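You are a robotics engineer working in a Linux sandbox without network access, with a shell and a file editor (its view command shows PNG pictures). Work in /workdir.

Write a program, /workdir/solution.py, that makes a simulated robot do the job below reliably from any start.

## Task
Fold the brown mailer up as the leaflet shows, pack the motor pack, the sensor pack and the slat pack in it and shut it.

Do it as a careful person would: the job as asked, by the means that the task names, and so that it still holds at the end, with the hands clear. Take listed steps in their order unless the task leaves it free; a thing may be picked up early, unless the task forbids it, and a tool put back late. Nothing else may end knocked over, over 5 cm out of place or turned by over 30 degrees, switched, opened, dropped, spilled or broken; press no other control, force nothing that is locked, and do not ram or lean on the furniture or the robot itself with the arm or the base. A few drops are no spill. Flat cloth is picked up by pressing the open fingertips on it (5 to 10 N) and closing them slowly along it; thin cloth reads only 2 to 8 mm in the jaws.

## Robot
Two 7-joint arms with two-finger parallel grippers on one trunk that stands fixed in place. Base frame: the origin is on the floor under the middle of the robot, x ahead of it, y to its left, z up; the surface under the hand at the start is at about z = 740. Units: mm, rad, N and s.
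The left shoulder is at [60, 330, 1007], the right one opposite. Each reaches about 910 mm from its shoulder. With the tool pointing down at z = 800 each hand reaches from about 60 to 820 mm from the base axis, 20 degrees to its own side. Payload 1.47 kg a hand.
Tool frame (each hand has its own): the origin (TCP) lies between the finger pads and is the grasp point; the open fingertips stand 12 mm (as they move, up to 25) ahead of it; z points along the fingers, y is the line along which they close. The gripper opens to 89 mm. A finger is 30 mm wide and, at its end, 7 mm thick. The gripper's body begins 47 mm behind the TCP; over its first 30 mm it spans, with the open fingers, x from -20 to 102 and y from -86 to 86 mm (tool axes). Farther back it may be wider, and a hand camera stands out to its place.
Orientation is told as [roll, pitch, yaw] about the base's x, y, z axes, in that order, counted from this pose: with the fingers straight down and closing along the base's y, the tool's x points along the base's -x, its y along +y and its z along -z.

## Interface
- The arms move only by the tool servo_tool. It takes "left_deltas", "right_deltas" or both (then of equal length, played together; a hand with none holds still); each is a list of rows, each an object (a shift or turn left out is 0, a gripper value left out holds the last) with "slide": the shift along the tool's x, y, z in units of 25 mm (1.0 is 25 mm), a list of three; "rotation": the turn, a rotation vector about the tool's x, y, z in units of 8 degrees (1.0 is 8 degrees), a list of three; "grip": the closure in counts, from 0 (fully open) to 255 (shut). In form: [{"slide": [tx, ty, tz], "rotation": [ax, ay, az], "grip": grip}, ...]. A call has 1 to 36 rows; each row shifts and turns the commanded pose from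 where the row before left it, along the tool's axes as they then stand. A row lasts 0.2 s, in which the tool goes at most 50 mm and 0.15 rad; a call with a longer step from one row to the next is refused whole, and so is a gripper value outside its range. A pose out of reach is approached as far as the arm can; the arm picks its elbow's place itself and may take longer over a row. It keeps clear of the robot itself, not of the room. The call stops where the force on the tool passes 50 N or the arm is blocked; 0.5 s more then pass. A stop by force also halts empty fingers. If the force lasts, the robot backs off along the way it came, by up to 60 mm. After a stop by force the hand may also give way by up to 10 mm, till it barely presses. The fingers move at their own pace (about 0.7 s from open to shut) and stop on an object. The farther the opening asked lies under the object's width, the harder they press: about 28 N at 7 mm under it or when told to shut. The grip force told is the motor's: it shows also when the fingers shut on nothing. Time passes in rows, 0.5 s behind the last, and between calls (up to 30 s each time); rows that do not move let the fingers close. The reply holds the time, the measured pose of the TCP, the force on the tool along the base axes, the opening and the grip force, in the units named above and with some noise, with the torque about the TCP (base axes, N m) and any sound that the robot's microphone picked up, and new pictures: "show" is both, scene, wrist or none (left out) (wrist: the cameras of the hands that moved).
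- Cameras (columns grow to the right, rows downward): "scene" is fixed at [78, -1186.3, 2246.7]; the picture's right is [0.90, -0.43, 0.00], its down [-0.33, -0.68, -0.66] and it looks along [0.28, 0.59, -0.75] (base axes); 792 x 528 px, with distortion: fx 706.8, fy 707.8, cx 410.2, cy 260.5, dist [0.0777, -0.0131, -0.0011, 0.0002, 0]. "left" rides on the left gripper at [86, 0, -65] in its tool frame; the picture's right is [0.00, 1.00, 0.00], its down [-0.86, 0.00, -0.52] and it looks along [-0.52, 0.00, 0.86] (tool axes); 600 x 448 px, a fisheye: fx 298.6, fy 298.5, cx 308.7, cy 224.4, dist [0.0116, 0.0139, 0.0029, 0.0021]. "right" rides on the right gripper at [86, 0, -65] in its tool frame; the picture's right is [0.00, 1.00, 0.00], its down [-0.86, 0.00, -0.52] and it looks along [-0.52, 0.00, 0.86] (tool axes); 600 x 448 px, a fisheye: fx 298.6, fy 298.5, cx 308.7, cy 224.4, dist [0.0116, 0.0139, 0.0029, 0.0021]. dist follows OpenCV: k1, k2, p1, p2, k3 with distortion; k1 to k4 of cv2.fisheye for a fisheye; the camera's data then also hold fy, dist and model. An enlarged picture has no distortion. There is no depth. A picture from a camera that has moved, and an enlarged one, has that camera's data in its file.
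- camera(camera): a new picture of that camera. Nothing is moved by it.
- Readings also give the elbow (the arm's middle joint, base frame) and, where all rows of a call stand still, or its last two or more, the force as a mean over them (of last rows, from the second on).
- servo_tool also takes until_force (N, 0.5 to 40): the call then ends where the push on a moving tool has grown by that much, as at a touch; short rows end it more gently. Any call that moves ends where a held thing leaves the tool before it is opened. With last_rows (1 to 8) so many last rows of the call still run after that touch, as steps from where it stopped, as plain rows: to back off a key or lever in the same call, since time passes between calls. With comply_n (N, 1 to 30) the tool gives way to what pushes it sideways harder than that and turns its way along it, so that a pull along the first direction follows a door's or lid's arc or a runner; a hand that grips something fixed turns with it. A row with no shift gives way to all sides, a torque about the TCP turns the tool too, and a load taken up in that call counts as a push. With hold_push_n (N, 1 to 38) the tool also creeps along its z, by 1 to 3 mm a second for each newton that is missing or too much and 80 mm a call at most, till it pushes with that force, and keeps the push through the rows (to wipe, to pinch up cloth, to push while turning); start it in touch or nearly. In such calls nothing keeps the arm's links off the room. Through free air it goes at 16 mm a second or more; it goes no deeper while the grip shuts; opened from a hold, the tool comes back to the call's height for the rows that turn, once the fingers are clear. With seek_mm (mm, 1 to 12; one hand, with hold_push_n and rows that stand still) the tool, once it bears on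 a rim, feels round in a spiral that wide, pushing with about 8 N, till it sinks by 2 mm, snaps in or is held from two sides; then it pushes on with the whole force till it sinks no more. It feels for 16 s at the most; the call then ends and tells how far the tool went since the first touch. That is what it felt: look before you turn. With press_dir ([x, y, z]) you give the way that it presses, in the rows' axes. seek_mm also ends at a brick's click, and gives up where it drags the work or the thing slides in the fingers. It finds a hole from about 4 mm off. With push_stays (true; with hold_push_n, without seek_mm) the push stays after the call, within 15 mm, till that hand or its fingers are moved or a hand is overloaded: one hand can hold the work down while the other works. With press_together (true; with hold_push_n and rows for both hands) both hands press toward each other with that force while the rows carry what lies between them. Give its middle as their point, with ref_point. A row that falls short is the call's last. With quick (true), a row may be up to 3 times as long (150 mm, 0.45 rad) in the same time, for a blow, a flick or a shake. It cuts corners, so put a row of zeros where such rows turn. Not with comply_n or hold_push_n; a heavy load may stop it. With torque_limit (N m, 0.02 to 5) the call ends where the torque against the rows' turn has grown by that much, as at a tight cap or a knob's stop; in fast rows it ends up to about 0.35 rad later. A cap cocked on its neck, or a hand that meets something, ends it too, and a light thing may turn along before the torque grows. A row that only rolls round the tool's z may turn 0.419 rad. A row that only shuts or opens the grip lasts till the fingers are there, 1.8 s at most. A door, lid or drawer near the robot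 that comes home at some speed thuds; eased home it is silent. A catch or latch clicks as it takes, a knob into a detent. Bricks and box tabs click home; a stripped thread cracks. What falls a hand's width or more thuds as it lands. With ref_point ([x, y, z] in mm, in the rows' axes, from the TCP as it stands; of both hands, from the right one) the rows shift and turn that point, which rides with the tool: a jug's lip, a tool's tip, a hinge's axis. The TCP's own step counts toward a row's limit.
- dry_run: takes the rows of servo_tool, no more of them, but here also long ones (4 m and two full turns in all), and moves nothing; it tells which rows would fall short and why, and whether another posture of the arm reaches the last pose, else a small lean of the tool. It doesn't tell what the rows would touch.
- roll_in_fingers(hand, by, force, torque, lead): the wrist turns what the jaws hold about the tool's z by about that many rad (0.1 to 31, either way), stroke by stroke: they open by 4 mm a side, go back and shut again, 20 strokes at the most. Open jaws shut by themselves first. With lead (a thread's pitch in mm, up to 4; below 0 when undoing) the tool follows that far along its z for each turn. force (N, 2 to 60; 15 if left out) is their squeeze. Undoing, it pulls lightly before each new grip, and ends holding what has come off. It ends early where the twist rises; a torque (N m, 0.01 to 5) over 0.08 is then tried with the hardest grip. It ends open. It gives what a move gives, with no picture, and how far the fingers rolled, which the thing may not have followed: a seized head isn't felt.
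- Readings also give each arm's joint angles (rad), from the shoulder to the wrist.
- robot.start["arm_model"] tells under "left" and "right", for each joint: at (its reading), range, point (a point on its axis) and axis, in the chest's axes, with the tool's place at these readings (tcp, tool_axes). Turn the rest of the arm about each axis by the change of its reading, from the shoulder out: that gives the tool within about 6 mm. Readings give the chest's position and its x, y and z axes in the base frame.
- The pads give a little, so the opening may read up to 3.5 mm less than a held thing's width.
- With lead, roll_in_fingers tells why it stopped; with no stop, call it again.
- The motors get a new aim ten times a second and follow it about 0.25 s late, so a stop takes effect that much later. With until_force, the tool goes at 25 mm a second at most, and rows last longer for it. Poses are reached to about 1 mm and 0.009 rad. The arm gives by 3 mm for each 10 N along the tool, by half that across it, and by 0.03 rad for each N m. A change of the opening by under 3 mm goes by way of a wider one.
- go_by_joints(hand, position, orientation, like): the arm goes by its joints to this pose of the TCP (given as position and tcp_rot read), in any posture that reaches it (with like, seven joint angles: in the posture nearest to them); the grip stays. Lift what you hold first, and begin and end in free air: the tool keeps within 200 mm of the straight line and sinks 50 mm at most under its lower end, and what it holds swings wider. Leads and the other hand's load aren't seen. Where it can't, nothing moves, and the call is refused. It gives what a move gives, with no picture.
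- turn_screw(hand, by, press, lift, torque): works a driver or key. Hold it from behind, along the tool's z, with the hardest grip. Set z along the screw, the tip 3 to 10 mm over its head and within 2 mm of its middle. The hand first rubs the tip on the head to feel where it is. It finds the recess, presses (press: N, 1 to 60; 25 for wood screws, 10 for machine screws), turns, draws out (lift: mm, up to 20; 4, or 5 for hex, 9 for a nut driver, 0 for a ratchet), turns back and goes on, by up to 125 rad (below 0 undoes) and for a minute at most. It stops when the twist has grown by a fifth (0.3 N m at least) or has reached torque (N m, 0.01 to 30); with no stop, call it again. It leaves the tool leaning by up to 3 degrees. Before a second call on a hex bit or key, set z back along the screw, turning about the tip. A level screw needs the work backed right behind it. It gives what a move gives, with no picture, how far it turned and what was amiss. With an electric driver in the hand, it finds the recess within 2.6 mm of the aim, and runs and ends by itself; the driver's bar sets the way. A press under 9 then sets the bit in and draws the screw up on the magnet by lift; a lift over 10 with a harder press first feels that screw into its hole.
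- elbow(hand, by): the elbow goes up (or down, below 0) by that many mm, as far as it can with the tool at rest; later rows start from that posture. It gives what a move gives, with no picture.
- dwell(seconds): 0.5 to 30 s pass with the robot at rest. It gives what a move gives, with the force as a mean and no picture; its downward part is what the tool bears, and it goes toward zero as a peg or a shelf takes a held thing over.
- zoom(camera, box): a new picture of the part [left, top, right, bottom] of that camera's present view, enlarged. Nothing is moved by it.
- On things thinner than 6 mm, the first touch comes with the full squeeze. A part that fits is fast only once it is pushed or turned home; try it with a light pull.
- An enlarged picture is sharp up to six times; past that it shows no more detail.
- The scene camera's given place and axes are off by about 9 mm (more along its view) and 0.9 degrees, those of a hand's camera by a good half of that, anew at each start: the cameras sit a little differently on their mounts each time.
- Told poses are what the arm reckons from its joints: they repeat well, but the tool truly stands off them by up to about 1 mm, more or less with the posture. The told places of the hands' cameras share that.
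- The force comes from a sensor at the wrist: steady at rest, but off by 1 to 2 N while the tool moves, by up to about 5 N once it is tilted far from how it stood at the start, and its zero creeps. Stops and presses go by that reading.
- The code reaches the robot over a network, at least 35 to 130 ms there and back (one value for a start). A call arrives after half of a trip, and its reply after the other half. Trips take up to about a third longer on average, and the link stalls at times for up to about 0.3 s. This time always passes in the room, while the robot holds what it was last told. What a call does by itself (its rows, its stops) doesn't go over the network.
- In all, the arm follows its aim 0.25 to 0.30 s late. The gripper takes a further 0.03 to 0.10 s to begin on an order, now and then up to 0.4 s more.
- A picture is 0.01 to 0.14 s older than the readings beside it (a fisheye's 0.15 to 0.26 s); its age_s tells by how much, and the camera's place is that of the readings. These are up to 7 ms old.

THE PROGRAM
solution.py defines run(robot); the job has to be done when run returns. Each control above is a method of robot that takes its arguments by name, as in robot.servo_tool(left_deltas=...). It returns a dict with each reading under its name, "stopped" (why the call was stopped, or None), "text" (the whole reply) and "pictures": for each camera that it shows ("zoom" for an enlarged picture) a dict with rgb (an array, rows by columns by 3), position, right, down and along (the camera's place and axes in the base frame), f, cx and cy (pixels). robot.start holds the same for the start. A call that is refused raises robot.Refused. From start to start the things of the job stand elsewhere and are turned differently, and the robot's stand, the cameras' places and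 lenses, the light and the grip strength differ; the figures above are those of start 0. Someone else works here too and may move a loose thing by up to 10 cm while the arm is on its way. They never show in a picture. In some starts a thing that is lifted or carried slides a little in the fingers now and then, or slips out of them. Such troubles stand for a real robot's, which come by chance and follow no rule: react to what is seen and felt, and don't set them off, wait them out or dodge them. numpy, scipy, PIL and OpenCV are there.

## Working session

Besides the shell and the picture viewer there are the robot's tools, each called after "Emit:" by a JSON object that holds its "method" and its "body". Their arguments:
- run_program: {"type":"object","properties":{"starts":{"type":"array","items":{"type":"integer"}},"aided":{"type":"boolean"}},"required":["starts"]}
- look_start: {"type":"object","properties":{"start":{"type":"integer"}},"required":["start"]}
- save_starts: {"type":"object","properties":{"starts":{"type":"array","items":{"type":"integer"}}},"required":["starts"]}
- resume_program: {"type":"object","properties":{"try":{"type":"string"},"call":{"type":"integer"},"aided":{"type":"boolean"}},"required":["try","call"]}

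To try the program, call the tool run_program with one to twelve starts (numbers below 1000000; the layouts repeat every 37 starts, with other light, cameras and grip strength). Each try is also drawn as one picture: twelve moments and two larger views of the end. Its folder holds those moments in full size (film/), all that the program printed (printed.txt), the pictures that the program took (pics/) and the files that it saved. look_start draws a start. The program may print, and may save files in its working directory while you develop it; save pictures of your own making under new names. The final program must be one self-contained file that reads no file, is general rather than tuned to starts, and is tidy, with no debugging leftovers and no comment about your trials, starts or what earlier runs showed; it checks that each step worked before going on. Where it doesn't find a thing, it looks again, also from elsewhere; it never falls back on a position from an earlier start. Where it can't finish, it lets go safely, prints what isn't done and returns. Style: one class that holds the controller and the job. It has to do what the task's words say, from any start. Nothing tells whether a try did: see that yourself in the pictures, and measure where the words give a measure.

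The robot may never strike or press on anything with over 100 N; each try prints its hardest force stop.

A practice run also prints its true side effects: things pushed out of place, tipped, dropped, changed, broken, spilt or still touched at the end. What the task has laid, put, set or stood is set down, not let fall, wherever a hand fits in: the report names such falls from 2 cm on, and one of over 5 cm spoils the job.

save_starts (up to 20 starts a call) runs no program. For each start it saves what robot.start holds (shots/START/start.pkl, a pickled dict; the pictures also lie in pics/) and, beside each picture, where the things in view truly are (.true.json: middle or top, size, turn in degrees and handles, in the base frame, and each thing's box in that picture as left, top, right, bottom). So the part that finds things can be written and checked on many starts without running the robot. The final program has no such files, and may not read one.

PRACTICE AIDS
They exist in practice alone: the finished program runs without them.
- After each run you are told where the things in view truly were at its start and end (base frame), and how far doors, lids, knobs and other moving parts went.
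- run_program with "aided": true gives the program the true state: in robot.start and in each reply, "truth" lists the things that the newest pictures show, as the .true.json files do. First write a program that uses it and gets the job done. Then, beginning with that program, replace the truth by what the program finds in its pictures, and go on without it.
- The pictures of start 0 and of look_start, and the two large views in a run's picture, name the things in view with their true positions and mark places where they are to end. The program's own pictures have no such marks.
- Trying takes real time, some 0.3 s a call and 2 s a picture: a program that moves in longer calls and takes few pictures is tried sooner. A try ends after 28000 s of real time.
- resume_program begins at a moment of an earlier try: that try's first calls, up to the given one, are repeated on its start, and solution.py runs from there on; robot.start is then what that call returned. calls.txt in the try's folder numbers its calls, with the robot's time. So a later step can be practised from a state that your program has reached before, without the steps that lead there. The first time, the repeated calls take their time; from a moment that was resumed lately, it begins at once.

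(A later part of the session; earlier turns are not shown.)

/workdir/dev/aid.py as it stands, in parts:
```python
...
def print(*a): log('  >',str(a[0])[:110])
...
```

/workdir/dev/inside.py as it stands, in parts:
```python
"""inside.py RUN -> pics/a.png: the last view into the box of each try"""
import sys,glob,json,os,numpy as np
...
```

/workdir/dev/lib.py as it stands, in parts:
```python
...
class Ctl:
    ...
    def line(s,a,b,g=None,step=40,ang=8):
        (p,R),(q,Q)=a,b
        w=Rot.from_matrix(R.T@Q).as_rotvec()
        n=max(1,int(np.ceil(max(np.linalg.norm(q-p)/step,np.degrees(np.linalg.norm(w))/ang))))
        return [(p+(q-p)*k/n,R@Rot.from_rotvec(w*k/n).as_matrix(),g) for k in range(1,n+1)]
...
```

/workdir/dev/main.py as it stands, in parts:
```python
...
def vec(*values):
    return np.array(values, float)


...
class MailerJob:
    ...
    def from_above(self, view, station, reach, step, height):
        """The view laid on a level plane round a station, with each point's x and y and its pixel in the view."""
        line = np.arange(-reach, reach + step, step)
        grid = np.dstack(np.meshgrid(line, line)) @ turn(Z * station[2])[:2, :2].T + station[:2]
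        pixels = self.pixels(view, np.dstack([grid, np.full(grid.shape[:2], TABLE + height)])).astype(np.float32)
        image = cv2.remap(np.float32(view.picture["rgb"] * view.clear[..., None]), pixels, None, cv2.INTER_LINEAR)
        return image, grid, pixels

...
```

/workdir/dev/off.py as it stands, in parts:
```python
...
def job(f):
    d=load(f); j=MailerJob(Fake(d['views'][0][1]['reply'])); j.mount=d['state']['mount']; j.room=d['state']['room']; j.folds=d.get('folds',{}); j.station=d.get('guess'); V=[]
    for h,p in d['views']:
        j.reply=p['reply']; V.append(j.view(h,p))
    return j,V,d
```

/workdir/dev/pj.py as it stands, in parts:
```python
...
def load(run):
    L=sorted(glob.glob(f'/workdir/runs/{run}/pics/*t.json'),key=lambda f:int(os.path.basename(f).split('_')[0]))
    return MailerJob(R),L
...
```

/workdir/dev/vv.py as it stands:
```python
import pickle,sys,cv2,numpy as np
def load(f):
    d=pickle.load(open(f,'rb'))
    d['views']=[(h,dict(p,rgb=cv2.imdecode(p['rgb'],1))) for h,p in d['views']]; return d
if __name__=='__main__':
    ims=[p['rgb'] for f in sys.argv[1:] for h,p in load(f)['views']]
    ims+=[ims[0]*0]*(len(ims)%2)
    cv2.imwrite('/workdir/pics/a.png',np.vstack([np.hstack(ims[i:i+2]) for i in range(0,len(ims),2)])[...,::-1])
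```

```bash
cd /workdir && sed -n 950,1414p dev/main.py
```

```text
            self.take_anew()
        raise RuntimeError("the ears could not be turned in")

    def nudge_back_wall(self):
        path = self.sweep(vec(112, 54, HALF_CARD), Y, Z, [(55, 125, 40, 0, 0), (96, 125, 40, 0, 0)])
        out = vec(70, 0, 20)
        self.fly("left", self.at(vec(200, 0, 140), self.attitude(30, 0, 0)), self.shifted(path[0], out), path[0])
        self.move("left", *path)
        self.move("left", *path[:1:-1], self.shifted(path[2], out), speed=50.0)

    def take_ears(self):
        """Pinches the tips of both right ears and rolls on them, which draws the back wall upright."""
        def grip(y, z, lean, opening=0.0):
            R = self.attitude(0, lean, -90)
            return self.at(vec(85, y, z) + 9 * R[:, 2], R, opening)

        self.fly("left", self.at(vec(200, 0, 140), self.attitude(20, 0, -30)),
                 grip(-15, 110, -26, 44.0), grip(2.5, 41, -26, 44.0))
        self.pinch_card("left", 1)
        self.move("left", *[grip(0.5, 27, lean) for lean in (-26, *np.linspace(-26, self.ear_lean, 9))], speed=15.0)
        self.move("left", grip(0.5, 35, self.ear_lean), speed=15.0)
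        self.resync("left")

    def hold_walls_upright(self):
        """Sees to it that the left hand keeps front and back wall upright by their right ears.

        The lid must not lean forward, where its wings would be in the way of the rising side flaps.
        """
        for attempt, limit in enumerate((6, 2.7, 3, 3.5, 6, 6)):
            overhang = self.folds["back wall"] + self.folds["lid"] / 2 - 89
            if self.pinches("left", 1):
                if -3.5 < overhang < limit:
                    return
                if attempt:
                    self.ear_lean = np.clip(self.ear_lean - np.clip(2 * overhang, -3, 7), -24, -8)
            if not self.pinches("right", 1):
                self.take_anew()
            with self.guarded("left"):
                if attempt > 1:
                    self.push_ears(1)
                self.nudge_back_wall()
                self.take_ears()
            self.let_go(-1)
            self.survey({"back wall": 88, "front wall": 88}, hands=["right"])
        raise RuntimeError("the back wall does not stay upright")

    def turn_ears_in(self):
        self.turn_round()
        self.fold_ears(1)
        self.hold_walls_upright()
        self.fold_ears(-1)

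    def raise_side_wall(self, side):
        """Tilts the box to get under a side flap, stands that up and breaks the crease along the wall's top."""
        hand, holder, hinge = HANDS[side], HANDS[-side], vec(88.3, -4, HALF_CARD)
        up = (self.edge_sweep(hinge, X, 127, 1, [(14, 25, 0, 180), (45, 38, 0, 180)], side)
              + self.sweep(hinge, X, Z, [(52, 108, 38, 0, 180), (90, 89, 38, -8, 180)], side))
        over = self.sweep(hinge + 61 * Z, Z, -X, [(0, 28, 38, -8, 180), (50, 29, 38, -8, 180), (108, 36, 36, -8, 180)],
                          side, 12.0)
        start, level = self.shifted(up[0], 22 * side * X), self.aim[holder]
        far_edge = self.origin - 215 * side * turn(Z * self.yaw) @ X
        self.fly(hand, self.at(vec(200, -20, 125), self.attitude(10, 0, -90), side=side), self.above(start, 150))
        if self.folds.get(("outer wall", side), 0) < 20:
            self.move(holder, self.swung(level, far_edge, -5 * side * Y), speed=30.0)
        try:
            self.fly(hand, start)
            self.move(hand, up[0], speed=50.0)
        finally:
            self.move(holder, level, speed=30.0)
        if not self.pinches(holder):
            raise RuntimeError("the mailer slipped out of the jaws")
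        self.move(hand, *up, speed=80.0)
        self.move(hand, *over, speed=30.0)
        self.wait(8)
        self.move(hand, *over[::-1], *up[:7:-1], self.shifted(up[8], vec(30 * side, 0, 10)))

    def jaws(self, outer, lean, opening, side):
        """Jaws across a side wall, with the tip of the outer pad at this x and z."""
        tip = vec(outer[0], -2, outer[1]) + opening / 2 * vec(-cos(lean), 0, sin(lean))
        return self.at(tip, turn(Y * lean) @ self.attitude(0, -6, -90), opening, side)

    def roll_inner_wall(self, side):
        """One finger keeps the side wall upright while the other rolls the inner wall down over the ears."""
        hand = HANDS[side]
        up = [self.jaws(outer, 47, 58.0, side) for outer in [(195, 80), (168, 40), (126, 35), (110, 45), (90, 53)]]
        over = []
        for fold, height in [(60, 53), (85, 47), (105, 40), (125, 33), (140, 28), (152, 24)]:
            inner = (vec(88.3, 62.4) + 6.7 * vec(-sin(min(fold, 90)), cos(min(fold, 90)))
                     + 45 * vec(-sin(fold), cos(fold)) + HALF_CARD * vec(cos(fold), sin(fold)))
            span = (inner - (90, height)) * (-1, 1)
            over.append(self.jaws((90, height), heading(span), np.linalg.norm(span), side))
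        self.fly(hand, self.above(up[0], 190), up[0])
        self.move(hand, *up, speed=60.0)
        for pose in over + [self.jaws((91, 25), -3, 23.0, side)]:
            self.play({hand: [row._replace(opening=pose.opening) for row in self.steps(hand, [pose], 60.0)]})
        # Rocked outward, the shut jaws lift the tabs off the floor; rocked inward, they draw them into the slots.
        rocking = zip((81, 81, 82, 83, 84, 85, 85, 85, 85, 85, 85), (-3, -3, -1, 1, 3, 5, 7, 9, 9, 4, 0))
        self.move(hand, *[self.jaws((x, 24.5), lean, 0.0, side) for x, lean in rocking])
        doubled = self.pinches(hand, 3)
        if doubled and self.clicks < 2:
            self.move(hand, *[self.jaws((85, 24.5), lean, 0.0, side) for lean in (-4, -8, -12, -12)])
        self.grip(hand, 36.0 if doubled else OPEN)

    def seat_tabs(self, side, newtons):
        hand, top = HANDS[side], self.at(vec(85, -8, 64), self.attitude(0, -8, -90), side=side)
        self.fly(hand, self.shifted(top, 50 * Z), self.shifted(top, 8 * Z))
        self.touch(hand, -30 * Z, newtons)
        self.rise(hand, 150)

    def fold_side_wall(self, side, hold):
        """Raises a side wall and rolls it over the ears till its tabs are in their slots; the other hand holds."""
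        hands = [HANDS[side]]
        flat, unbroken, raised, sprung, hooked, locked = [
            {("outer wall", side): outer, ("wall top", side): top, ("inner wall", side): inner}
            for outer, top, inner in ((0, 0, 0), (45, 14, 2), (50, 54, 5), (50, 58, 46), (90, 80, 100), (90, 91, 89))]

        def stand_up():
            hold()
            self.raise_side_wall(side)

        def lock():
            self.clicks = 0
            for newtons in (27, 35):
                hold()
                self.roll_inner_wall(side)
                if not self.survey(hooked, sprung, raised, hands=hands):
                    return
                self.seat_tabs(side, newtons)
                if self.clicks >= 2:
                    return

        self.achieve(stand_up, raised, unbroken, flat, hands=hands)
        self.achieve(lock, locked, sprung, raised, hands=hands)
        self.folds.update({**locked, "back wall": 90})
        self.springy.discard("back wall")

    def fold_side_walls(self):
        self.fold_side_wall(-1, self.hold_walls_upright)
        self.hold_side_wall(-1)
        self.let_go(1)
        self.survey(hands=["left"])
        self.fold_side_wall(1, partial(self.hold_side_wall, -1))

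    # ---- the packs ----

    def make_room(self, spot):
        """Takes the right hand aside if it is near this spot, to which the left one is to go."""
        if self.aim["right"].p[1] > spot[1] - 300:
            self.fly("right", self.above(self.aim["right"], 300), self.upright("right", (450, spot[1] - 350), 300, 0))

    def find_packs(self, names):
        """The stations of these packs, for which the left hand looks from one place after another."""
        found = {name: vec(0, 0, 0, 0) for name in names}
        for spot, camera in (((110, -130), 0), ((100, -80), 90), ((100, -330), -90), ((250, -400), 0), ((60, 80), 0)):
            self.make_room(self.room + spot)
            view, = self.look({"left": self.upright("left", self.room + spot, 290, camera)})
            for name in names:
                found[name] = max(found[name], self.find_pack(view, name, self.room + (100, -150), 400), key=tuple)
            if min(match for match, *_ in found.values()) > 0.09:
                break
        unseen = [name for name, (match, *_) in found.items() if match < 0.04]
        if unseen:
            self.tumbled.update(unseen)
            raise RuntimeError(f"the {unseen[0]} is nowhere to be seen")
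        return {name: place[1:] for name, place in found.items()}

    def pack_grip(self, name, station, lengthwise):
        """The pose of the left hand with its open jaws round a pack."""
        size, height = PACKS[name].size[lengthwise], PACKS[name].grip_height
        outward = station[:2] - self.shoulder["left"][:2]
        ahead = heading(outward) + (0 if np.linalg.norm(outward) < 560 else -75)
        camera = ahead + wrap(station[2] + (0 if lengthwise else 90) - ahead, 180)
        R = turn(Z * camera) @ self.attitude(PACK_LEAN, 0, 0)
        return Pose(vec(*station[:2], TABLE + height) - tip_ahead(size) * R[:, 2], R, min(size + 14, OPEN))

    def finger_room(self, name, stations, lengthwise):
        """How far the open fingers stay from other things round this pack, less what speaks against that grip."""
        grip = self.pack_grip(name, stations[name], lengthwise)
        corners = [(x, side * (grip.opening / 2 + y), 24) for side in (-1, 1)
                   for x, y in ((-16, 0), (-16, 6), (-8, 13), (0, 13), (8, 13), (16, 6), (16, 0))]
        fingers = grip.p + corners @ grip.R.T
        gaps = [self.room + corner - fingers[:, :2] for corner in TAKEN]
        for other in stations.keys() - {name}:
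            local = (fingers - stations[other]) @ turn(Z * stations[other][2])
            gaps.append(abs(local[:, :2]) - vec(*PACKS[other].size[:2]) / 2)
        return np.max(gaps, axis=2).min(initial=10) - 5 * lengthwise - 8 * self.blocked[name, lengthwise]

    def pick(self, name, station, lengthwise=False):
        """Takes a pack after a close look at it."""
        self.make_room(station)
        for back, height in ((0, 120), (55, 150), (0, 190), (90, 130)):
            grip = self.pack_grip(name, station, lengthwise)
            self.fly("left", self.above(Pose(grip.p - back * grip.R[:, 0], grip.R, OPEN), height))
            self.wait(0.5)
            match, *seen = self.find_pack(self.view("left"), name, station, 130)
            if match > 0.06:
                moved, station = np.hypot(*(seen - station)[:2]), vec(*seen)
                if moved < 25:
                    break
        else:
            raise RuntimeError(f"the {name} is no longer there")
        grip = self.pack_grip(name, station, lengthwise)
        self.fly("left", self.shifted(grip, 60 * Z), self.shifted(grip, 24 * Z))
        if self.touch("left", -24 * Z, 6.0):
            self.blocked[name, lengthwise] += 1
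            raise RuntimeError(f"the fingers did not get round the {name}")
        self.close_on(name)

    def close_on(self, name):
        opening = self.grip("left", PACKS[name].size[2] - 9)
        if np.all(abs(opening + 1.5 - vec(*PACKS[name].size)) > 4):
            raise RuntimeError(f"the jaws did not close on the {name}")

    def set_down(self, name, pose, way):
        """Carries the held pack this way to a pose and lowers it till it stands."""
        held, start = self.measured("left").opening, self.aim["left"]
        stops = [start._replace(p=start.p - 43 * start.R[:, 2]), *way,
                 self.above(pose, way[-1].p[2] - TABLE), self.shifted(pose, 30 * Z)]
        self.fly("left", *[stop._replace(opening=start.opening) for stop in stops])
        if self.measured("left").opening < held - 4:
            raise RuntimeError(f"the {name} slipped out of the jaws")
        self.touch("left", -38 * Z)
        if self.aim["left"].p[2] > pose.p[2] + 6:
            self.touch("left", (pose.p - self.aim["left"].p - 8) * Z, 5.0)

    def park(self, name, station, lengthwise):
        self.pick(name, station, lengthwise)
        self.blocked.clear()
        place = self.pack_grip(name, vec(*(self.room + PARKING[name]), 90), lengthwise)
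        self.set_down(name, place, [self.shifted(place, 42 * Z)])
        self.grip("left", place.opening)
        self.rise("left", 130)

    def park_packs(self):
        """Clears the packs off the part of the table on which the mailer is folded."""
        for _ in range(16):
            with self.guarded("left"):
                stations = self.find_packs(PACKS)
                waiting = [name for name in PACKS if stations[name][1] < self.room[1] + PARKING[name][1] - 45]
                if not waiting:
                    return
                _, name, lengthwise = max(
                    (self.finger_room(name, stations, lengthwise) - 30 * (name == "motor pack"), name, lengthwise)
                    for name in waiting for lengthwise in (False, True))
                self.park(name, stations[name], lengthwise)
        raise RuntimeError("the packs could not be moved out of the way")

    def packs_inside(self):
        """The x, y and yaw in the mailer's frame of each pack that is seen to lie in it."""
        self.survey()
        view, = self.look({"left": self.at(vec(0, 10, 180), self.attitude(0, 0, -90), OPEN)})
        self.stand_by(1)
        found = {name: self.find_pack(view, name, self.station, 80, inside=True) for name in PACKS}
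        return {name: (seen[1:] - self.station) @ turn(Z * self.yaw) for name, seen in found.items() if seen[0] > 0.06}

    def box_grip(self, name, x, y=4.0, yaw=0.0):
        """The pose of the left hand with its open jaws round a pack in the box."""
        (width, *_), height, *_ = PACKS[name]
        R = self.attitude(0, -PACK_LEAN, wrap(yaw, 180) - 90)
        return self.at(vec(x, np.clip(y, -20, 6), height + 2 * HALF_CARD), R, width)._replace(opening=width + 10)

    def stow(self, name, place, way):
        """Sets the held pack down in the box; the jaws open round the motor pack just over its lower neighbours."""
        self.set_down(name, place, way)
        if name == "motor pack":
            self.rise("left", place.p[2] - TABLE + 4.5)
        self.grip("left", self.measured("left").opening + 5)
        self.rise("left", 130)
        self.stand_by(1)

    def put_in(self, name, x):
        """Puts a pack in the box at this x; where it lies too near the box to be taken, the box is slid away first."""
        station = self.find_packs([name])[name]
        offset = (station - self.station)[:2]
        if np.linalg.norm(offset) < 168:
            self.slide_box(station[1] + (195 if offset[1] < -90 else -195), (-600, -160))
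            self.survey()
        if self.blocked[name, False] > self.blocked[name, True]:
            return self.park(name, station, lengthwise=True)
        place = self.box_grip(name, x)
        self.pick(name, station)
        beside = self.shifted(place, vec(np.sign(station[1] - self.station[1]) * 200 - x, -20, 0))
        self.stow(name, place, [self.shifted(beside, 88 * Z), self.shifted(place, vec(0, -14, 88))])

    def put_right(self, name, seen, x):
        """Takes up a pack that has slipped into the box, leaning away from the side wall, and sets it down at x."""
        # Off the middle, the motor pack lies on a neighbour, where it is nearer to the camera and seems farther out.
        lift = np.clip(abs(seen[0]) - 14, 0, 20) * (name == "motor pack")
        grip = self.shifted(self.box_grip(name, *seen), lift * vec(-seen[0] / 190, -0.2, 1))
        grip = self.swung(grip, grip.p + 24 * grip.R[:, 2], -seen[0] / 3.5 * Y)
        grip = grip._replace(opening=grip.opening + 10 * (name in self.tumbled))
        place, inward = self.box_grip(name, x), grip.R[:, 2] @ turn(Z * self.yaw)
        self.fly("left", self.shifted(grip, -90 * inward), self.shifted(grip, -46 * inward))
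        if self.touch("left", 47 * inward):
            self.move("left", self.shifted(self.aim["left"], Z))
        self.close_on(name)
        self.stow(name, place, [self.shifted(place, 42 * Z)])

    def push_aside(self, name, seen, side):
        """Pushes a pack in the box towards a side wall, leaving room for the lid's wing."""
        width, _, height = PACKS[name].size
        R = self.attitude(0, -PACK_LEAN, -90)
        start, end = [self.at(vec(face - 6, np.clip(seen[1], -20, 6), height - 2), R, side=side)
                      for face in (side * seen[0] - width / 2 - 6 - 20 * abs(sin(seen[2])), 63 - width)]
        self.fly("left", self.shifted(self.above(start, 120), -14 * Y), self.shifted(start, 14 * Z))
        if not self.touch("left", -14 * Z):
            self.move("left", end, self.shifted(end, -5 * side * X), speed=30.0)
        self.rise("left", 130)
        self.stand_by(1)

    def fill_box(self):
        """Puts the sensor pack on one side, the slat pack on the other and the motor pack between them."""
        pushes, slipped = 0, None
        for _ in range(16):
            places = self.packs_inside()
            name = slipped or next((name for name in PACKS if name not in places), None)
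            if name is None:
                return self.slide_box()
            side = 1 if places.get("sensor pack", X)[0] > 15 else -1
            sides = {"sensor pack": side, "slat pack": -side}
            short = [other for other in sides
                     if other in places and sides[other] * places[other][0] + PACKS[other].size[0] / 2 < 58]
            x, slipped = 25 * sides[name] if name in sides else -2 * side, None
            with self.guarded("left"):
                if name in places:
                    self.put_right(name, places[name], x)
                elif short and pushes < 3 * len(places):
                    pushes += 1
                    self.push_aside(short[-1], places[short[-1]], sides[short[-1]])
                else:
                    slipped = name
                    self.put_in(name, x)
                    slipped = None
        raise RuntimeError(f"the {name} could not be put in")

    # ---- the lid ----

    def push_wing(self, side):
        hand = HANDS[side]
        path = self.sweep(vec(77.2, 54, 98), X, -Y, [(-30, 36, 25, 20, 0), (30, 36, 25, 14, 0), (90, 36, 25, -12, -15),
                                                     (130, 36, 22, -22, -50), (164, 38, 14, -27, -75)], side, 10.0)
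        self.hold_side_wall(-side)
        self.fly(hand, self.shifted(path[0], vec(70 * side, 0, 30)), path[0])
        self.move(hand, *path)
        self.wait(6)
        self.move(hand, *path[:11:-1], self.shifted(path[12], vec(50 * side, -10, 30)))
        self.stand_by(side)
        self.let_go(-side)

    @staticmethod
    def flap_point(lid, flap, radius):
        """A point on the outside of the tuck flap at these fold angles of lid and flap."""
        both = lid + flap
        return (vec(0, 54, 62.6) + 104.2 * vec(0, -sin(lid), cos(lid))
                + radius * vec(0, -sin(both), cos(both)) + HALF_CARD * vec(0, cos(both), sin(both)))

    def back_up(self):
        """Sets the right hand's open fingers against the back wall, so that the box can neither slide nor tip."""
        stop = self.at(vec(0, 68, 44), self.attitude(0, 36, 90), 70.0)
        if apart(stop, self.aim["right"]) > 90:
            self.fly("right", self.at(vec(-200, 112, 150), self.attitude(0, 8, 90), 70.0),
                     self.shifted(stop, vec(0, 36, 30)), self.shifted(stop, 15 * Y))
        self.move("right", self.shifted(stop, -3 * Y), speed=30.0)
        self.station = self.station - 3 * turn(Z * self.yaw) @ Y

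    def crease_flap(self):
        """Bears on the tuck flap's edge and draws it forward."""
        self.back_up()
        path = [self.at(vec(0, y, z), self.attitude(0, 0, -90)) for y, z in
                [(55, 228), (55, 219), (42, 216), (28, 211), (24, 202), (14, 196), (2, 185), (-6, 172), (-9, 158)]]
        self.fly("left", self.shifted(path[0], vec(120, 0, 25)), self.shifted(path[0], 25 * Z), path[0])
        self.move("left", *path[1:4], speed=30.0)
        self.move("left", *path[4:5], speed=30.0)
        self.move("left", *path[5:], speed=40.0)
        self.rise("left", 260)

    def crease_lid(self):
        """Bears on the crease between lid and flap and draws it forward."""
        self.back_up()
        path = [self.at(self.flap_point(lid, 90 - lid, 3) - depth * Z, self.attitude(0, 0, -90))
                for lid, depth in blend([(0, 11), (22, 11), (40, 8), (54, 7)], 5.0)]
        self.fly("left", self.above(path[0], 260), self.shifted(path[0], 25 * Z))
        self.move("left", path[0], speed=30.0)
        self.move("left", *path[1:5], speed=30.0)
        self.move("left", *path[5:], speed=40.0)
        self.rise("left", 230)

    def tuck_in(self):
        """One finger bears the lid down while the other leads the flap in behind the front wall."""
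        self.back_up()
        span, path = 58.0, []
        keys = [(29, 52), (32, 70), (36, 90), (42, 110), (50, 118), (58, 117), (70, 107), (86, 90)]
        for lid, flap in blend(keys, 2.0):
            radius = min(42, span * cos(lid) / sin(flap))
            path.append(self.at(self.flap_point(lid, flap, radius) + span / 2 * Y, self.attitude(0, 0, 180), span))
        self.fly("left", self.shifted(path[0], 50 * Z))
        self.move("left", *path, speed=40.0)
        self.touch("left", -8 * Z, 5.0)
        self.wait(15)
        self.move("left", self.shifted(self.aim["left"], vec(0, -4, 12)), speed=20.0)

    def press_lid(self):
        """Presses the lid's front edge home and keeps it there till the creases have set."""
        edge = self.at(vec(0, -36, 64), self.attitude(0, 0, 180))
        self.fly("left", self.shifted(edge, 110 * Z), self.shifted(edge, vec(0, 5, 45)))
        self.move("left", self.shifted(edge, 12 * Z), speed=40.0)
        self.press("left", 14.0, [self.aim["left"]] * 20)
        self.wait(22)
        self.rise("left", 90)

    def lid_angle(self):
        """The fold angle of the nearly shut lid, seen almost edge-on from behind the box."""
        self.fly("right", self.at(vec(0, 92, 92), self.attitude(0, 36, 90), OPEN))
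        self.wait(0.5)
        view = self.view("right")
        return min(range(72, 95), key=lambda lid: self.mismatch([view], self.station, {"lid": lid, "flap": 180 - lid}))

    def fold_wings_and_flap(self):
        for side in (1, -1):
            self.achieve(partial(self.push_wing, side), *[{("wing", side): angle} for angle in (97, 70, 0)])
        self.achieve(self.crease_flap, {"flap": 46}, {"flap": 8}, hands=["left"])

    def shut_lid(self):
        self.achieve(self.crease_lid, {"lid": 28}, {"lid": 3}, hands=["left"])
        outcomes = [{"lid": lid, "flap": flap} for lid, flap in ((82, 96), (52, 70), (28, 60))]
        for _ in range(4):
            if self.folds["lid"] < 66:
                self.achieve(self.tuck_in, *outcomes, hands=["left"])
            with self.guarded("left"):
                self.press_lid()
            if self.survey(*outcomes, hands=["left"]) and self.lid_angle() > 87:
                return
        raise RuntimeError("the lid does not stay shut")

    # ---- the job ----

    def tasks(self):
        return [("find the mailer", self.look_round),
                ("clear the packs out of the way", self.park_packs),
                ("raise the front and back wall", self.raise_walls),
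                ("turn the ears in", self.turn_ears_in),
                ("raise and lock the side walls", self.fold_side_walls),
                ("slide the box to the packs", self.slide_box),
                ("pack the three packs", self.fill_box),
                ("fold the lid's wings and flap", self.fold_wings_and_flap),
                ("shut the lid", self.shut_lid)]

    def run(self):
        tasks = self.tasks()
        try:
            while tasks:
                tasks[0][1]()
                tasks.pop(0)
            print("The mailer is folded, packed and shut.")
        except (RuntimeError, self.robot.Refused) as trouble:
            print(f"Stopped because {trouble}. Not done: {', '.join(name for name, _ in tasks)}.")
            for hand in BOTH:
                self.back_off(hand)
        for hand in BOTH:
            with suppress(RuntimeError, self.robot.Refused):
                self.rise(hand, max(self.aim[hand].p[2] - TABLE, 240))


def run(robot):
    MailerJob(robot).run()
```

```bash
cd /workdir && cat dev/aid.py; cat dev/t1.py; for d in runs/076_start* runs/067_start* runs/060_start*; do echo "$d: $(grep -h 'look_round' $d/log.txt | awk '{print $4}') | $(grep -h '^lay_blank' $d/log.txt | awk '{printf "%s  ", $4}')"; done
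```

```text
import builtins, pickle, sys, traceback
np.set_printoptions(precision=1,suppress=True,linewidth=200)
def log(*a):
    with open('log.txt','a') as f: builtins.print(*a,file=f)
def print(*a): log('  >',str(a[0])[:110])
SHORT={'front wall':'fw','back wall':'bw','lid':'l','flap':'tf'}
for _s,_n in((1,'r'),(-1,'l')):
    SHORT.update({(k,_s):_n+v for k,v in{'front ear':'fe','back ear':'be','wing':'lw','outer wall':'ow','wall top':'wt','inner wall':'iw'}.items()})
def caller():
    f=sys._getframe(2)
    while f.f_code.co_name in('play','move','fly','press','rise','together','touch','look','send','survey','achieve','grip'):
        if f.f_code.co_name=='achieve': return SHORT[list(f.f_locals['goal'])[0]]
        f=f.f_back
    return f.f_code.co_name
def ints(v): return ','.join('%.0f'%x for x in np.round(v)+0)
class Tap:
    def __init__(s,r): s.r=r; s.start=r.start; s.Refused=r.Refused; s.T={}; s.n=0; s.aided='truth' in r.start; s.eat(r.start)
    def eat(s,rep):
        s.clock=rep.get('clock',s.__dict__.get('clock',0))
        for t in rep.get('truth',[]) if rep.get('pictures') else []: s.T[t['name'].replace('brown mailer ','')]=dict(t,at=s.clock)
        for t in rep.get('truth',[]) if rep.get('pictures') else []:
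            if t['name']=='folded pink t-shirt' and t['centre'][2]>760:
                p=vec(*t['centre'][:2],t['yaw']); q=s.__dict__.setdefault('shirt',p)
                if abs(p-q).max()>2: log('  SHIRT #%d'%s.n,p-q); s.shirt=p
    def __getattr__(s,k):
        def f(**a):
            s.n+=1
            try: rep=getattr(s.r,k)(**a)
            except s.Refused as x: log('  refused',k,str(x)[:150]); raise
            s.eat(rep)
            for l in rep['text'].split('\n'):
                if 'heard' in l: log('   ',s.clock,l[:100])
            return rep
        return f
class Aid(MailerJob):
    loud=20; nsur=0; terse=False
    def __init__(s,r): super().__init__(Tap(r)); s.seen={}; s.fits=[]
    def send(s,paths,**o):
        t=super().send(paths,**o)
        for h,p in paths.items():
            m=s.measured(h); F=turn(Z*s.yaw).T; q=s.reply[h+'_joint angles']
            extra=[l for l in s.reply['text'].split('\n') if not l.startswith(('clock','left_','right_','chest','stops so far','heard')) and 'joints allow' not in l]
            extra=[l[:130] for l in extra if not ('until_force' in o and 'limit' not in l)]
            e=F@(m.p-p[-1].p)
            odd=abs(q[6])>2.97 or abs(q[0])>2.7 or extra or (not o and (np.linalg.norm(s.force(h))>s.loud or np.linalg.norm(e)>s.loud))
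            if 'left the tool' in str(t): log(' ',caller(),h[0],'#%d'%s.robot.n,'lost',t[11:30],s.reply['left_opening'],s.reply['right_opening'])
            elif odd: log(' ',caller(),h[0],'#%d'%s.robot.n,'e',ints(e),'F',ints(F@s.force(h)),'q',vec(*q)[[0,2,6]],*extra)
        return t
    def force(s,h): return vec(*s.reply[h+'_ft_force'])
    def lid_angle(s):
        r=super().lid_angle(); log('  lid seen',r); s.keep('lidcheck',[s.view('right')],guess=s.station,folds=dict(s.folds)); return r
    def angles(s,age=1e9): return {''.join(w[0] for w in n.split()):t['now'] for n,t in s.robot.T.items() if 'now' in t and t['at']>s.robot.clock-age}
    def changes(s):
        A=s.angles(); c={n:a for n,a in sorted(A.items()) if abs(a-s.seen.get(n,0))>(1 if n in('fw','bw') else 2.5)}; s.seen.update(c)
        return ' '.join('%s=%.0f'%i for i in c.items())
    def true_station(s):
        m=s.robot.T['brown mailer']; T={n:t for n,t in s.robot.T.items() if t['at']>m['at']-3}
        L={'front wall':(0,-54),'back wall':(0,54),'left outer wall':(-88.3,0),'right outer wall':(88.3,0)}
        a=[(0,0)]+[L[n] for n in L if n in T]; b=[m['centre'][:2]]+[T[n]['pivot'][:2] for n in L if n in T]
        a=np.array(a)@[1,1j]; b=np.array(b)@[1,1j]
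        r=np.sum((b-b.mean())*np.conj(a-a.mean()))+3000*np.exp(1j*np.radians(m['yaw'])); r/=abs(r); o=b.mean()-r*a.mean()
        return vec(o.real,o.imag,np.degrees(np.angle(r)))
    def note(s,cam='scene'):
        s.robot.camera(camera=cam)
        if s.robot.T: log('  .',sys._getframe(1).f_code.co_name,s.reply['clock'],ints(s.true_station()),s.robot.T['brown mailer']['tilt'],s.changes())
    def view(s,hand,picture=None):
        v=super().view(hand,picture); v.picture['reply']={k:x for k,x in s.reply.items() if k not in('pictures','truth','text','arm_model')}
        return v
    def state(s): return dict(n=s.robot.n,**{k:getattr(s,k) for k in('mount','room','station','folds','springy','ear_lean')},aim={h:tuple(p) for h,p in s.aim.items()})
    def keep(s,kind,views,**d):
        V=[(v.hand,dict(v.picture,rgb=cv2.imencode('.png',v.picture['rgb'])[1])) for v in views]
        pickle.dump(dict(d,views=V,state=s.state(),T=s.robot.T,true=s.true_station() if s.robot.T else None,angles=s.angles(3)),open('v%03d_%s.pkl'%(s.robot.n,kind),'wb'))
    def look(s,p):
        s.views=super().look(p); return s.views
    def find_mailer(s,*a):
        r=super().find_mailer(*a); s.fits.append(r); return r
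    def survey(s,*a,**k):
        s.fits=[]; before=dict(guess=s.station,folds=dict(s.folds),outcomes=a); r=None; who=caller()
        try: r=super().survey(*a,**k); return r
        finally:
            if s.robot.T and a: s.robot.camera(camera='scene')
            s.keep(who,s.views,**before); head='%s #%d %s m%s'%(who[:9],s.robot.n,'' if r else 'MISS',ints([100*f[2] for f in s.fits]))
            names=[n for n in s.folds if n in('back wall','lid') or a and n in a[0]]
            if not s.robot.T: log(head,ints(s.station),*['%s=%.0f'%(SHORT[n],s.folds[n]) for n in names])
            else:
                t=s.true_station(); e=s.station-t; e[2]=wrap(e[2]); A=s.angles(3)
                bad=' '.join('%s:%.0f'%(SHORT[n],s.folds[n]) for n in names if abs(s.folds[n]-A.get(SHORT[n],s.folds[n]))>(2 if n in('back wall','lid') else 6))
                log(head,ints(t),'tilt%d'%s.robot.T['brown mailer']['tilt']*(s.robot.T['brown mailer']['tilt']>1),'e '+ints(e) if np.linalg.norm(e*(1,1,2))>2.8 else '',s.changes(),'| '+bad if bad else '')
    def find_pack(s,view,name,middle,reach,inside=False):
        a=inside; s.last=view; r=super().find_pack(view,name,middle,reach,a); t=s.robot.T.get(name)
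        if t and not a:
            e=np.r_[r[1:3]-t['centre'][:2],wrap(r[3]-t['yaw'],180)]
            if r[0]<.07 or abs(e).max()>(4 if reach<200 else 8): log('  pack',name,reach,'%.3f'%r[0],ints(e),ints(t['centre']),t['tilt']); s.keep('pack'+name[:2],[view],name=name,middle=middle,reach=reach)
        if a: s.matches.append(r[0])
        return r
    def packs_inside(s):
        s.matches=[]; r=super().packs_inside(); T=s.robot.T; s.keep('inside',[s.last],guess=s.station,folds=dict(s.folds))
        if T: t=s.true_station()
        log('   in',ints([v[0] for v in r.values()]),'match',ints(100*vec(*s.matches)),*['|'+ints([*(vec(*T[n]['centre'])-vec(*t[:2],740))@turn(Z*t[2]),wrap(T[n]['yaw']-t[2],180)]) for n in PACKS if T])
        return r
    def go(s,*code):
        for c in code or [f.__name__+'()' for _,f in s.tasks()]:
            try: eval('s.'+c)
            except Exception as x:
                log('FAIL',c,s.reply['clock'],repr(x)[:200],[t.name+':%d'%t.lineno for t in traceback.extract_tb(x.__traceback__)][2:]); s.note(); return
            pickle.dump(dict(state=s.state()),open('v%03d_end.pkl'%s.robot.n,'wb'))
            if c.startswith(('look','park')): log(c,'#%d'%s.robot.n,'room',ints(s.room))
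        log('END',s.reply['clock'],s.changes())
def run(robot):
    Aid(robot).go()
runs/076_start1000: 356,382 | 561,-71,-60  443,-122,-87  
runs/076_start1003: 410,238 | 569,-215,-98  492,-164,-96  
runs/076_start1005: 354,238 | 555,-223,-92  436,-165,-97  
runs/076_start1011: 356,190 | 590,-333,-105  438,-209,-101  
runs/076_start1013: 356,288 | 564,-198,-74  436,-127,-88  
runs/076_start1016: 356,290 | 599,-153,116  518,-155,-154  423,-131,-89  428,-129,-89  
runs/076_start1019: 410,288 | 615,-107,-150  591,-135,-151  497,-117,-96  490,-125,-92  
runs/076_start1022: 358,288 | 486,-220,-120  426,-132,-90  431,-129,-89  
runs/076_start1024: 408,382 | 515,-118,-99  490,-126,-93  
runs/076_start1025: 460,290 | 592,-246,-61  541,-127,-88  
runs/076_start1030: 460,288 | 544,-112,-92  
runs/076_start1034: 356,286 | 561,-185,-141  424,-132,-89  432,-128,-89  
runs/067_start408: 361,386 | 561,-71,-60  452,-122,-86  448,-125,-87  
runs/067_start410: 356,288 | 611,-179,-92  441,-128,-92  
runs/067_start413: 358,240 | 555,-222,-92  445,-163,-96  444,-161,-96  444,-162,-96  444,-161,-96  444,-161,-96  444,-161,-96  444,-161,-96  443,-161,-96  443,-161,-96  
runs/067_start414: 408,240 | 587,-270,-127  480,-165,-93  
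runs/067_start416: 356,288 | 588,-286,39  522,-251,-16  451,-140,-87  440,-126,-92  
runs/067_start420: 412,336 | 548,-173,-137  498,-126,-92  497,-125,-92  
runs/067_start422: 356,242 | 535,-283,-70  460,-155,-103  442,-160,-96  
runs/067_start429: 354,192 | 577,-309,-150  438,-207,-100  
runs/067_start431: 410,240 | 639,-279,126  576,-197,-164  482,-167,-92  
runs/067_start432: 406,388 | 
runs/067_start438: 458,290 | 544,-112,-92  
runs/067_start439: 354,240 | 526,-247,-114  431,-167,-92  
runs/060_start374: 408,240 | 569,-215,-98  492,-162,-96  490,-161,-96  
runs/060_start375: 356,290 | 568,-222,-99  445,-131,-93  433,-130,-91  
runs/060_start382: 358,190 | 590,-333,-105  442,-208,-102  441,-207,-101  
runs/060_start390: 406,288 | 615,-107,-150  588,-136,-152  479,-138,-89  
runs/060_start398: 355,386 | 608,-97,76  538,-163,-16  434,-130,-90  
runs/060_start399: 356,384 | 508,-91,-120  441,-124,-87  439,-124,-87  
runs/060_start400: 354,288 | 592,-175,-63  441,-133,-93  432,-131,-92  
runs/060_start402: e
e
e
e
354,240 | 526,-247,-114  428,-165,-92  
runs/060_start403: 356,288 | 497,-179,-116  430,-136,-90  
runs/060_start404: 354,292 | 564,-197,-120  469,-133,-94  432,-130,-92  
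runs/060_start405: e
e
358,290 | 561,-185,-141  431,-137,-90  
runs/060_start406: 356,288 | 566,-161,-122  429,-137,-90  
```

```bash
cd /workdir && python3 - <<'E'
import pickle,glob
for s in (1005,1011):
    print(s)
    for f in sorted(glob.glob(f'runs/076_start{s}/v*.pkl'))[-16:]:
        d=pickle.load(open(f,'rb'))
        if 'T' not in d: continue
        T=d['T']
        print(f.split('/')[-1], T['brown mailer']['at'], [(n[:12],t['centre'],t['yaw'],t['at']) for n,t in T.items() if 'shirt' in n])
E
tail -12 runs/076_start1011/calls.txt | cut -c1-200
```

```text
1005
413 886.7 s servo_tool
414 891.3 s servo_tool
415 913.9 s dwell
416 914.8 s servo_tool
417 918.2 s servo_tool
418 919.3 s dwell
419 919.4 s camera
420 920.0 s camera
421 921.0 s servo_tool
422 922.2 s dwell
423 922.3 s camera
424 922.5 s cameraTraceback (most recent call last):
  File "<stdin>", line 8, in <module>
KeyError: 'yaw'
```

```bash
cd /workdir && python3 - <<'E'
import pickle,glob
for s in (1005,1011):
    print(s)
    for f in sorted(glob.glob(f'runs/076_start{s}/v*.pkl'))[-14:]:
        d=pickle.load(open(f,'rb'))
        if 'T' not in d: continue
        T=d['T']
        print(f.split('/')[-1], T['brown mailer']['at'], [(t['centre'],t.get('yaw'),t['at']) for n,t in T.items() if n=='folded pink t-shirt'])
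print([n for n in T if 'shirt' in n]); print(T['folded pink t-shirt'])
E
```

```text
1005
v342_packs_inside.pkl 739.9 [([650.0, 97.0, 771.0], -89.0, 253.9)]
v346_inside.pkl 743.6 [([650.0, 97.0, 771.0], -89.0, 253.9)]
v365_packs_inside.pkl 773.7 [([650.0, 97.0, 771.0], -89.0, 253.9)]
v369_inside.pkl 778.3 [([650.0, 97.0, 771.0], -89.0, 253.9)]
v386_rlw.pkl 818.9 [([650.0, 97.0, 771.0], -89.0, 253.9)]
v403_llw.pkl 859.3 [([650.0, 97.0, 771.0], -89.0, 253.9)]
v414_tf.pkl 880.1 [([650.0, 97.0, 771.0], -89.0, 253.9)]
v424_l.pkl 895.2 [([650.0, 97.0, 771.0], -89.0, 253.9)]
v435_l.pkl 932.8 [([650.0, 97.0, 771.0], -89.0, 253.9)]
v444_shut_lid.pkl 971.4 [([650.0, 97.0, 771.0], -89.0, 253.9)]
v448_lidcheck.pkl 971.4 [([670.0, 104.0, 750.0], -85.0, 974.4)]
1011
v320_packs_inside.pkl 687.3 [([650.0, 47.0, 771.0], -89.0, 203.2)]
v324_inside.pkl 691.9 [([650.0, 47.0, 771.0], -89.0, 203.2)]
v343_packs_inside.pkl 723.7 [([650.0, 47.0, 771.0], -89.0, 203.2)]
v347_inside.pkl 728.2 [([650.0, 47.0, 771.0], -89.0, 203.2)]
v363_rlw.pkl 768.0 [([650.0, 47.0, 771.0], -89.0, 203.2)]
v379_llw.pkl 805.9 [([650.0, 47.0, 771.0], -89.0, 203.2)]
v390_tf.pkl 828.1 [([650.0, 47.0, 771.0], -89.0, 203.2)]
v400_l.pkl 844.0 [([650.0, 47.0, 771.0], -89.0, 203.2)]
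v411_l.pkl 880.9 [([650.0, 47.0, 771.0], -89.0, 203.2)]
v420_shut_lid.pkl 919.3 [([650.0, 47.0, 771.0], -89.0, 203.2)]
v424_lidcheck.pkl 922.2 [([664.0, 46.0, 771.0], -80.0, 922.2)]
['pink t-shirt', 'folded pink t-shirt']
{'name': 'folded pink t-shirt', 'centre': [664.0, 46.0, 771.0], 'size': [215.0, 244.0, 21.0], 'yaw': -80.0, 'tilt': 0, 'foot_top_z': [761.0, 781.0], 'at': 922.2}
```

```bash
cd /workdir && ls runs/076_start1011/pics | grep -c png; python3 - <<'E'
import pickle,glob
for s in (1011,):
    for f in sorted(glob.glob(f'runs/076_start{s}/v*.pkl')):
        d=pickle.load(open(f,'rb'))
        if 'T' not in d: continue
        T=d['T']
        print(f.split('/')[-1], T['brown mailer']['at'], [(t['centre'],t.get('yaw'),t['at']) for n,t in T.items() if 'shirt' in n])
E
```

```text
90
v051_lay_blank.pkl 99.8 [([513.0, -713.0, 760.0], None, 99.8), ([658.0, 52.0, 750.0], -91.0, 99.8)]
v061_lay_blank.pkl 124.3 [([513.0, -713.0, 760.0], None, 99.8), ([658.0, 52.0, 750.0], -91.0, 124.3)]
v077_raise_walls.pkl 155.8 [([513.0, -713.0, 760.0], None, 99.8), ([650.0, 47.0, 771.0], -89.0, 155.8)]
v090_bw.pkl 203.2 [([513.0, -713.0, 760.0], None, 99.8), ([650.0, 47.0, 771.0], -89.0, 203.2)]
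v106_fw.pkl 260.2 [([513.0, -713.0, 760.0], None, 99.8), ([650.0, 47.0, 771.0], -89.0, 203.2)]
v117_turn_round.pkl 288.1 [([513.0, -713.0, 760.0], None, 99.8), ([650.0, 47.0, 771.0], -89.0, 203.2)]
v129_fold_ears.pkl 328.4 [([513.0, -713.0, 760.0], None, 99.8), ([650.0, 47.0, 771.0], -89.0, 203.2)]
v143_hold_walls_upright.pkl 360.9 [([513.0, -713.0, 760.0], None, 99.8), ([650.0, 47.0, 771.0], -89.0, 203.2)]
v155_fold_ears.pkl 400.9 [([513.0, -713.0, 760.0], None, 99.8), ([650.0, 47.0, 771.0], -89.0, 203.2)]
v168_low.pkl 438.3 [([513.0, -713.0, 760.0], None, 99.8), ([650.0, 47.0, 771.0], -89.0, 203.2)]
v184_lock.pkl 465.4 [([513.0, -713.0, 760.0], None, 99.8), ([650.0, 47.0, 771.0], -89.0, 203.2)]
v191_low.pkl 475.7 [([513.0, -713.0, 760.0], None, 99.8), ([650.0, 47.0, 771.0], -89.0, 203.2)]
v200_fold_side_walls.pkl 487.5 [([513.0, -713.0, 760.0], None, 99.8), ([650.0, 47.0, 771.0], -89.0, 203.2)]
v213_row.pkl 524.1 [([513.0, -713.0, 760.0], None, 99.8), ([650.0, 47.0, 771.0], -89.0, 203.2)]
v230_lock.pkl 550.9 [([513.0, -713.0, 760.0], None, 99.8), ([650.0, 47.0, 771.0], -89.0, 203.2)]
v237_row.pkl 563.0 [([513.0, -713.0, 760.0], None, 99.8), ([650.0, 47.0, 771.0], -89.0, 203.2)]
v245_slide_box.pkl 576.7 [([513.0, -713.0, 760.0], None, 99.8), ([650.0, 47.0, 771.0], -89.0, 203.2)]
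v249_packs_inside.pkl 580.7 [([513.0, -713.0, 760.0], None, 99.8), ([650.0, 47.0, 771.0], -89.0, 203.2)]
v253_inside.pkl 584.4 [([513.0, -713.0, 760.0], None, 99.8), ([650.0, 47.0, 771.0], -89.0, 203.2)]
v271_packs_inside.pkl 615.2 [([513.0, -713.0, 760.0], None, 99.8), ([650.0, 47.0, 771.0], -89.0, 203.2)]
v275_inside.pkl 618.9 [([513.0, -713.0, 760.0], None, 99.8), ([650.0, 47.0, 771.0], -89.0, 203.2)]
v284_packs_inside.pkl 633.4 [([513.0, -713.0, 760.0], None, 99.8), ([650.0, 47.0, 771.0], -89.0, 203.2)]
v288_inside.pkl 637.1 [([513.0, -713.0, 760.0], None, 99.8), ([650.0, 47.0, 771.0], -89.0, 203.2)]
v307_packs_inside.pkl 668.9 [([513.0, -713.0, 760.0], None, 99.8), ([650.0, 47.0, 771.0], -89.0, 203.2)]
v311_inside.pkl 672.5 [([513.0, -713.0, 760.0], None, 99.8), ([650.0, 47.0, 771.0], -89.0, 203.2)]
v320_packs_inside.pkl 687.3 [([513.0, -713.0, 760.0], None, 99.8), ([650.0, 47.0, 771.0], -89.0, 203.2)]
v324_inside.pkl 691.9 [([513.0, -713.0, 760.0], None, 99.8), ([650.0, 47.0, 771.0], -89.0, 203.2)]
v343_packs_inside.pkl 723.7 [([513.0, -713.0, 760.0], None, 99.8), ([650.0, 47.0, 771.0], -89.0, 203.2)]
v347_inside.pkl 728.2 [([513.0, -713.0, 760.0], None, 99.8), ([650.0, 47.0, 771.0], -89.0, 203.2)]
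v363_rlw.pkl 768.0 [([513.0, -713.0, 760.0], None, 99.8), ([650.0, 47.0, 771.0], -89.0, 203.2)]
v379_llw.pkl 805.9 [([513.0, -713.0, 760.0], None, 99.8), ([650.0, 47.0, 771.0], -89.0, 203.2)]
v390_tf.pkl 828.1 [([513.0, -713.0, 760.0], None, 99.8), ([650.0, 47.0, 771.0], -89.0, 203.2)]
v400_l.pkl 844.0 [([513.0, -713.0, 760.0], None, 99.8), ([650.0, 47.0, 771.0], -89.0, 203.2)]
v411_l.pkl 880.9 [([513.0, -713.0, 760.0], None, 99.8), ([650.0, 47.0, 771.0], -89.0, 203.2)]
v420_shut_lid.pkl 919.3 [([513.0, -713.0, 760.0], None, 99.8), ([650.0, 47.0, 771.0], -89.0, 203.2)]
v424_lidcheck.pkl 922.2 [([513.0, -713.0, 760.0], None, 99.8), ([664.0, 46.0, 771.0], -80.0, 922.2)]
```

```bash
cd /workdir && cat dev/off.py; ls runs/076_start1011/pics | grep scene | grep png | tr '\n' ' '
```

```text
import sys; sys.path.insert(0,'/workdir/dev')
from main import *
from vv import load
np.set_printoptions(precision=2,suppress=True,linewidth=200)
class Fake:
    def __init__(s,r): s.start=r
def job(f):
    d=load(f); j=MailerJob(Fake(d['views'][0][1]['reply'])); j.mount=d['state']['mount']; j.room=d['state']['room']; j.folds=d.get('folds',{}); j.station=d.get('guess'); V=[]
    for h,p in d['views']:
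        j.reply=p['reply']; V.append(j.view(h,p))
    return j,V,d
000_scene.png 097_scene.png 112_scene.png 131_scene.png 143_scene.png 157_scene.png 172_scene.png 185_scene.png 199_scene.png 216_scene.png 223_scene.png 246_scene.png 263_scene.png 270_scene.png 401_scene.png 417_scene.png 428_scene.png 438_scene.png 449_scene.png 458_scene.png 
```

```bash
cd /workdir && cat > dev/shirt.py <<'E'
import sys,glob; sys.path.insert(0,'dev')
from off import *
ims=[]
for f in sorted(glob.glob(f'runs/{sys.argv[1]}/v*.pkl')):
    if 'end' in f or '_inside' in f and 'packs' not in f or 'lidcheck' in f: continue
    j,V,d=job(f)
    v=[v for v in V if v.hand=='left']
    if not v: continue
    im=j.from_above(v[0],vec(*(j.room+(220,-200)),0),150,1.5,30)[0]
    im=np.uint8(im.transpose(1,0,2)[::-1,::-1]).copy()
    cv2.putText(im,f.split('/')[-1][:12],(2,14),0,.5,(255,255,0),1)
    cv2.line(im,(0,128),(200,128),(0,255,0),1); cv2.line(im,(130,0),(130,200),(0,255,0),1)
    ims.append(im)
ims+= [ims[0]*0]*(-len(ims)%7)
cv2.imwrite('pics/a.png',np.vstack([np.hstack(ims[i:i+7]) for i in range(0,len(ims),7)])[...,::-1])
E
python3 dev/shirt.py 076_start1011
```

```text
(no output)
```

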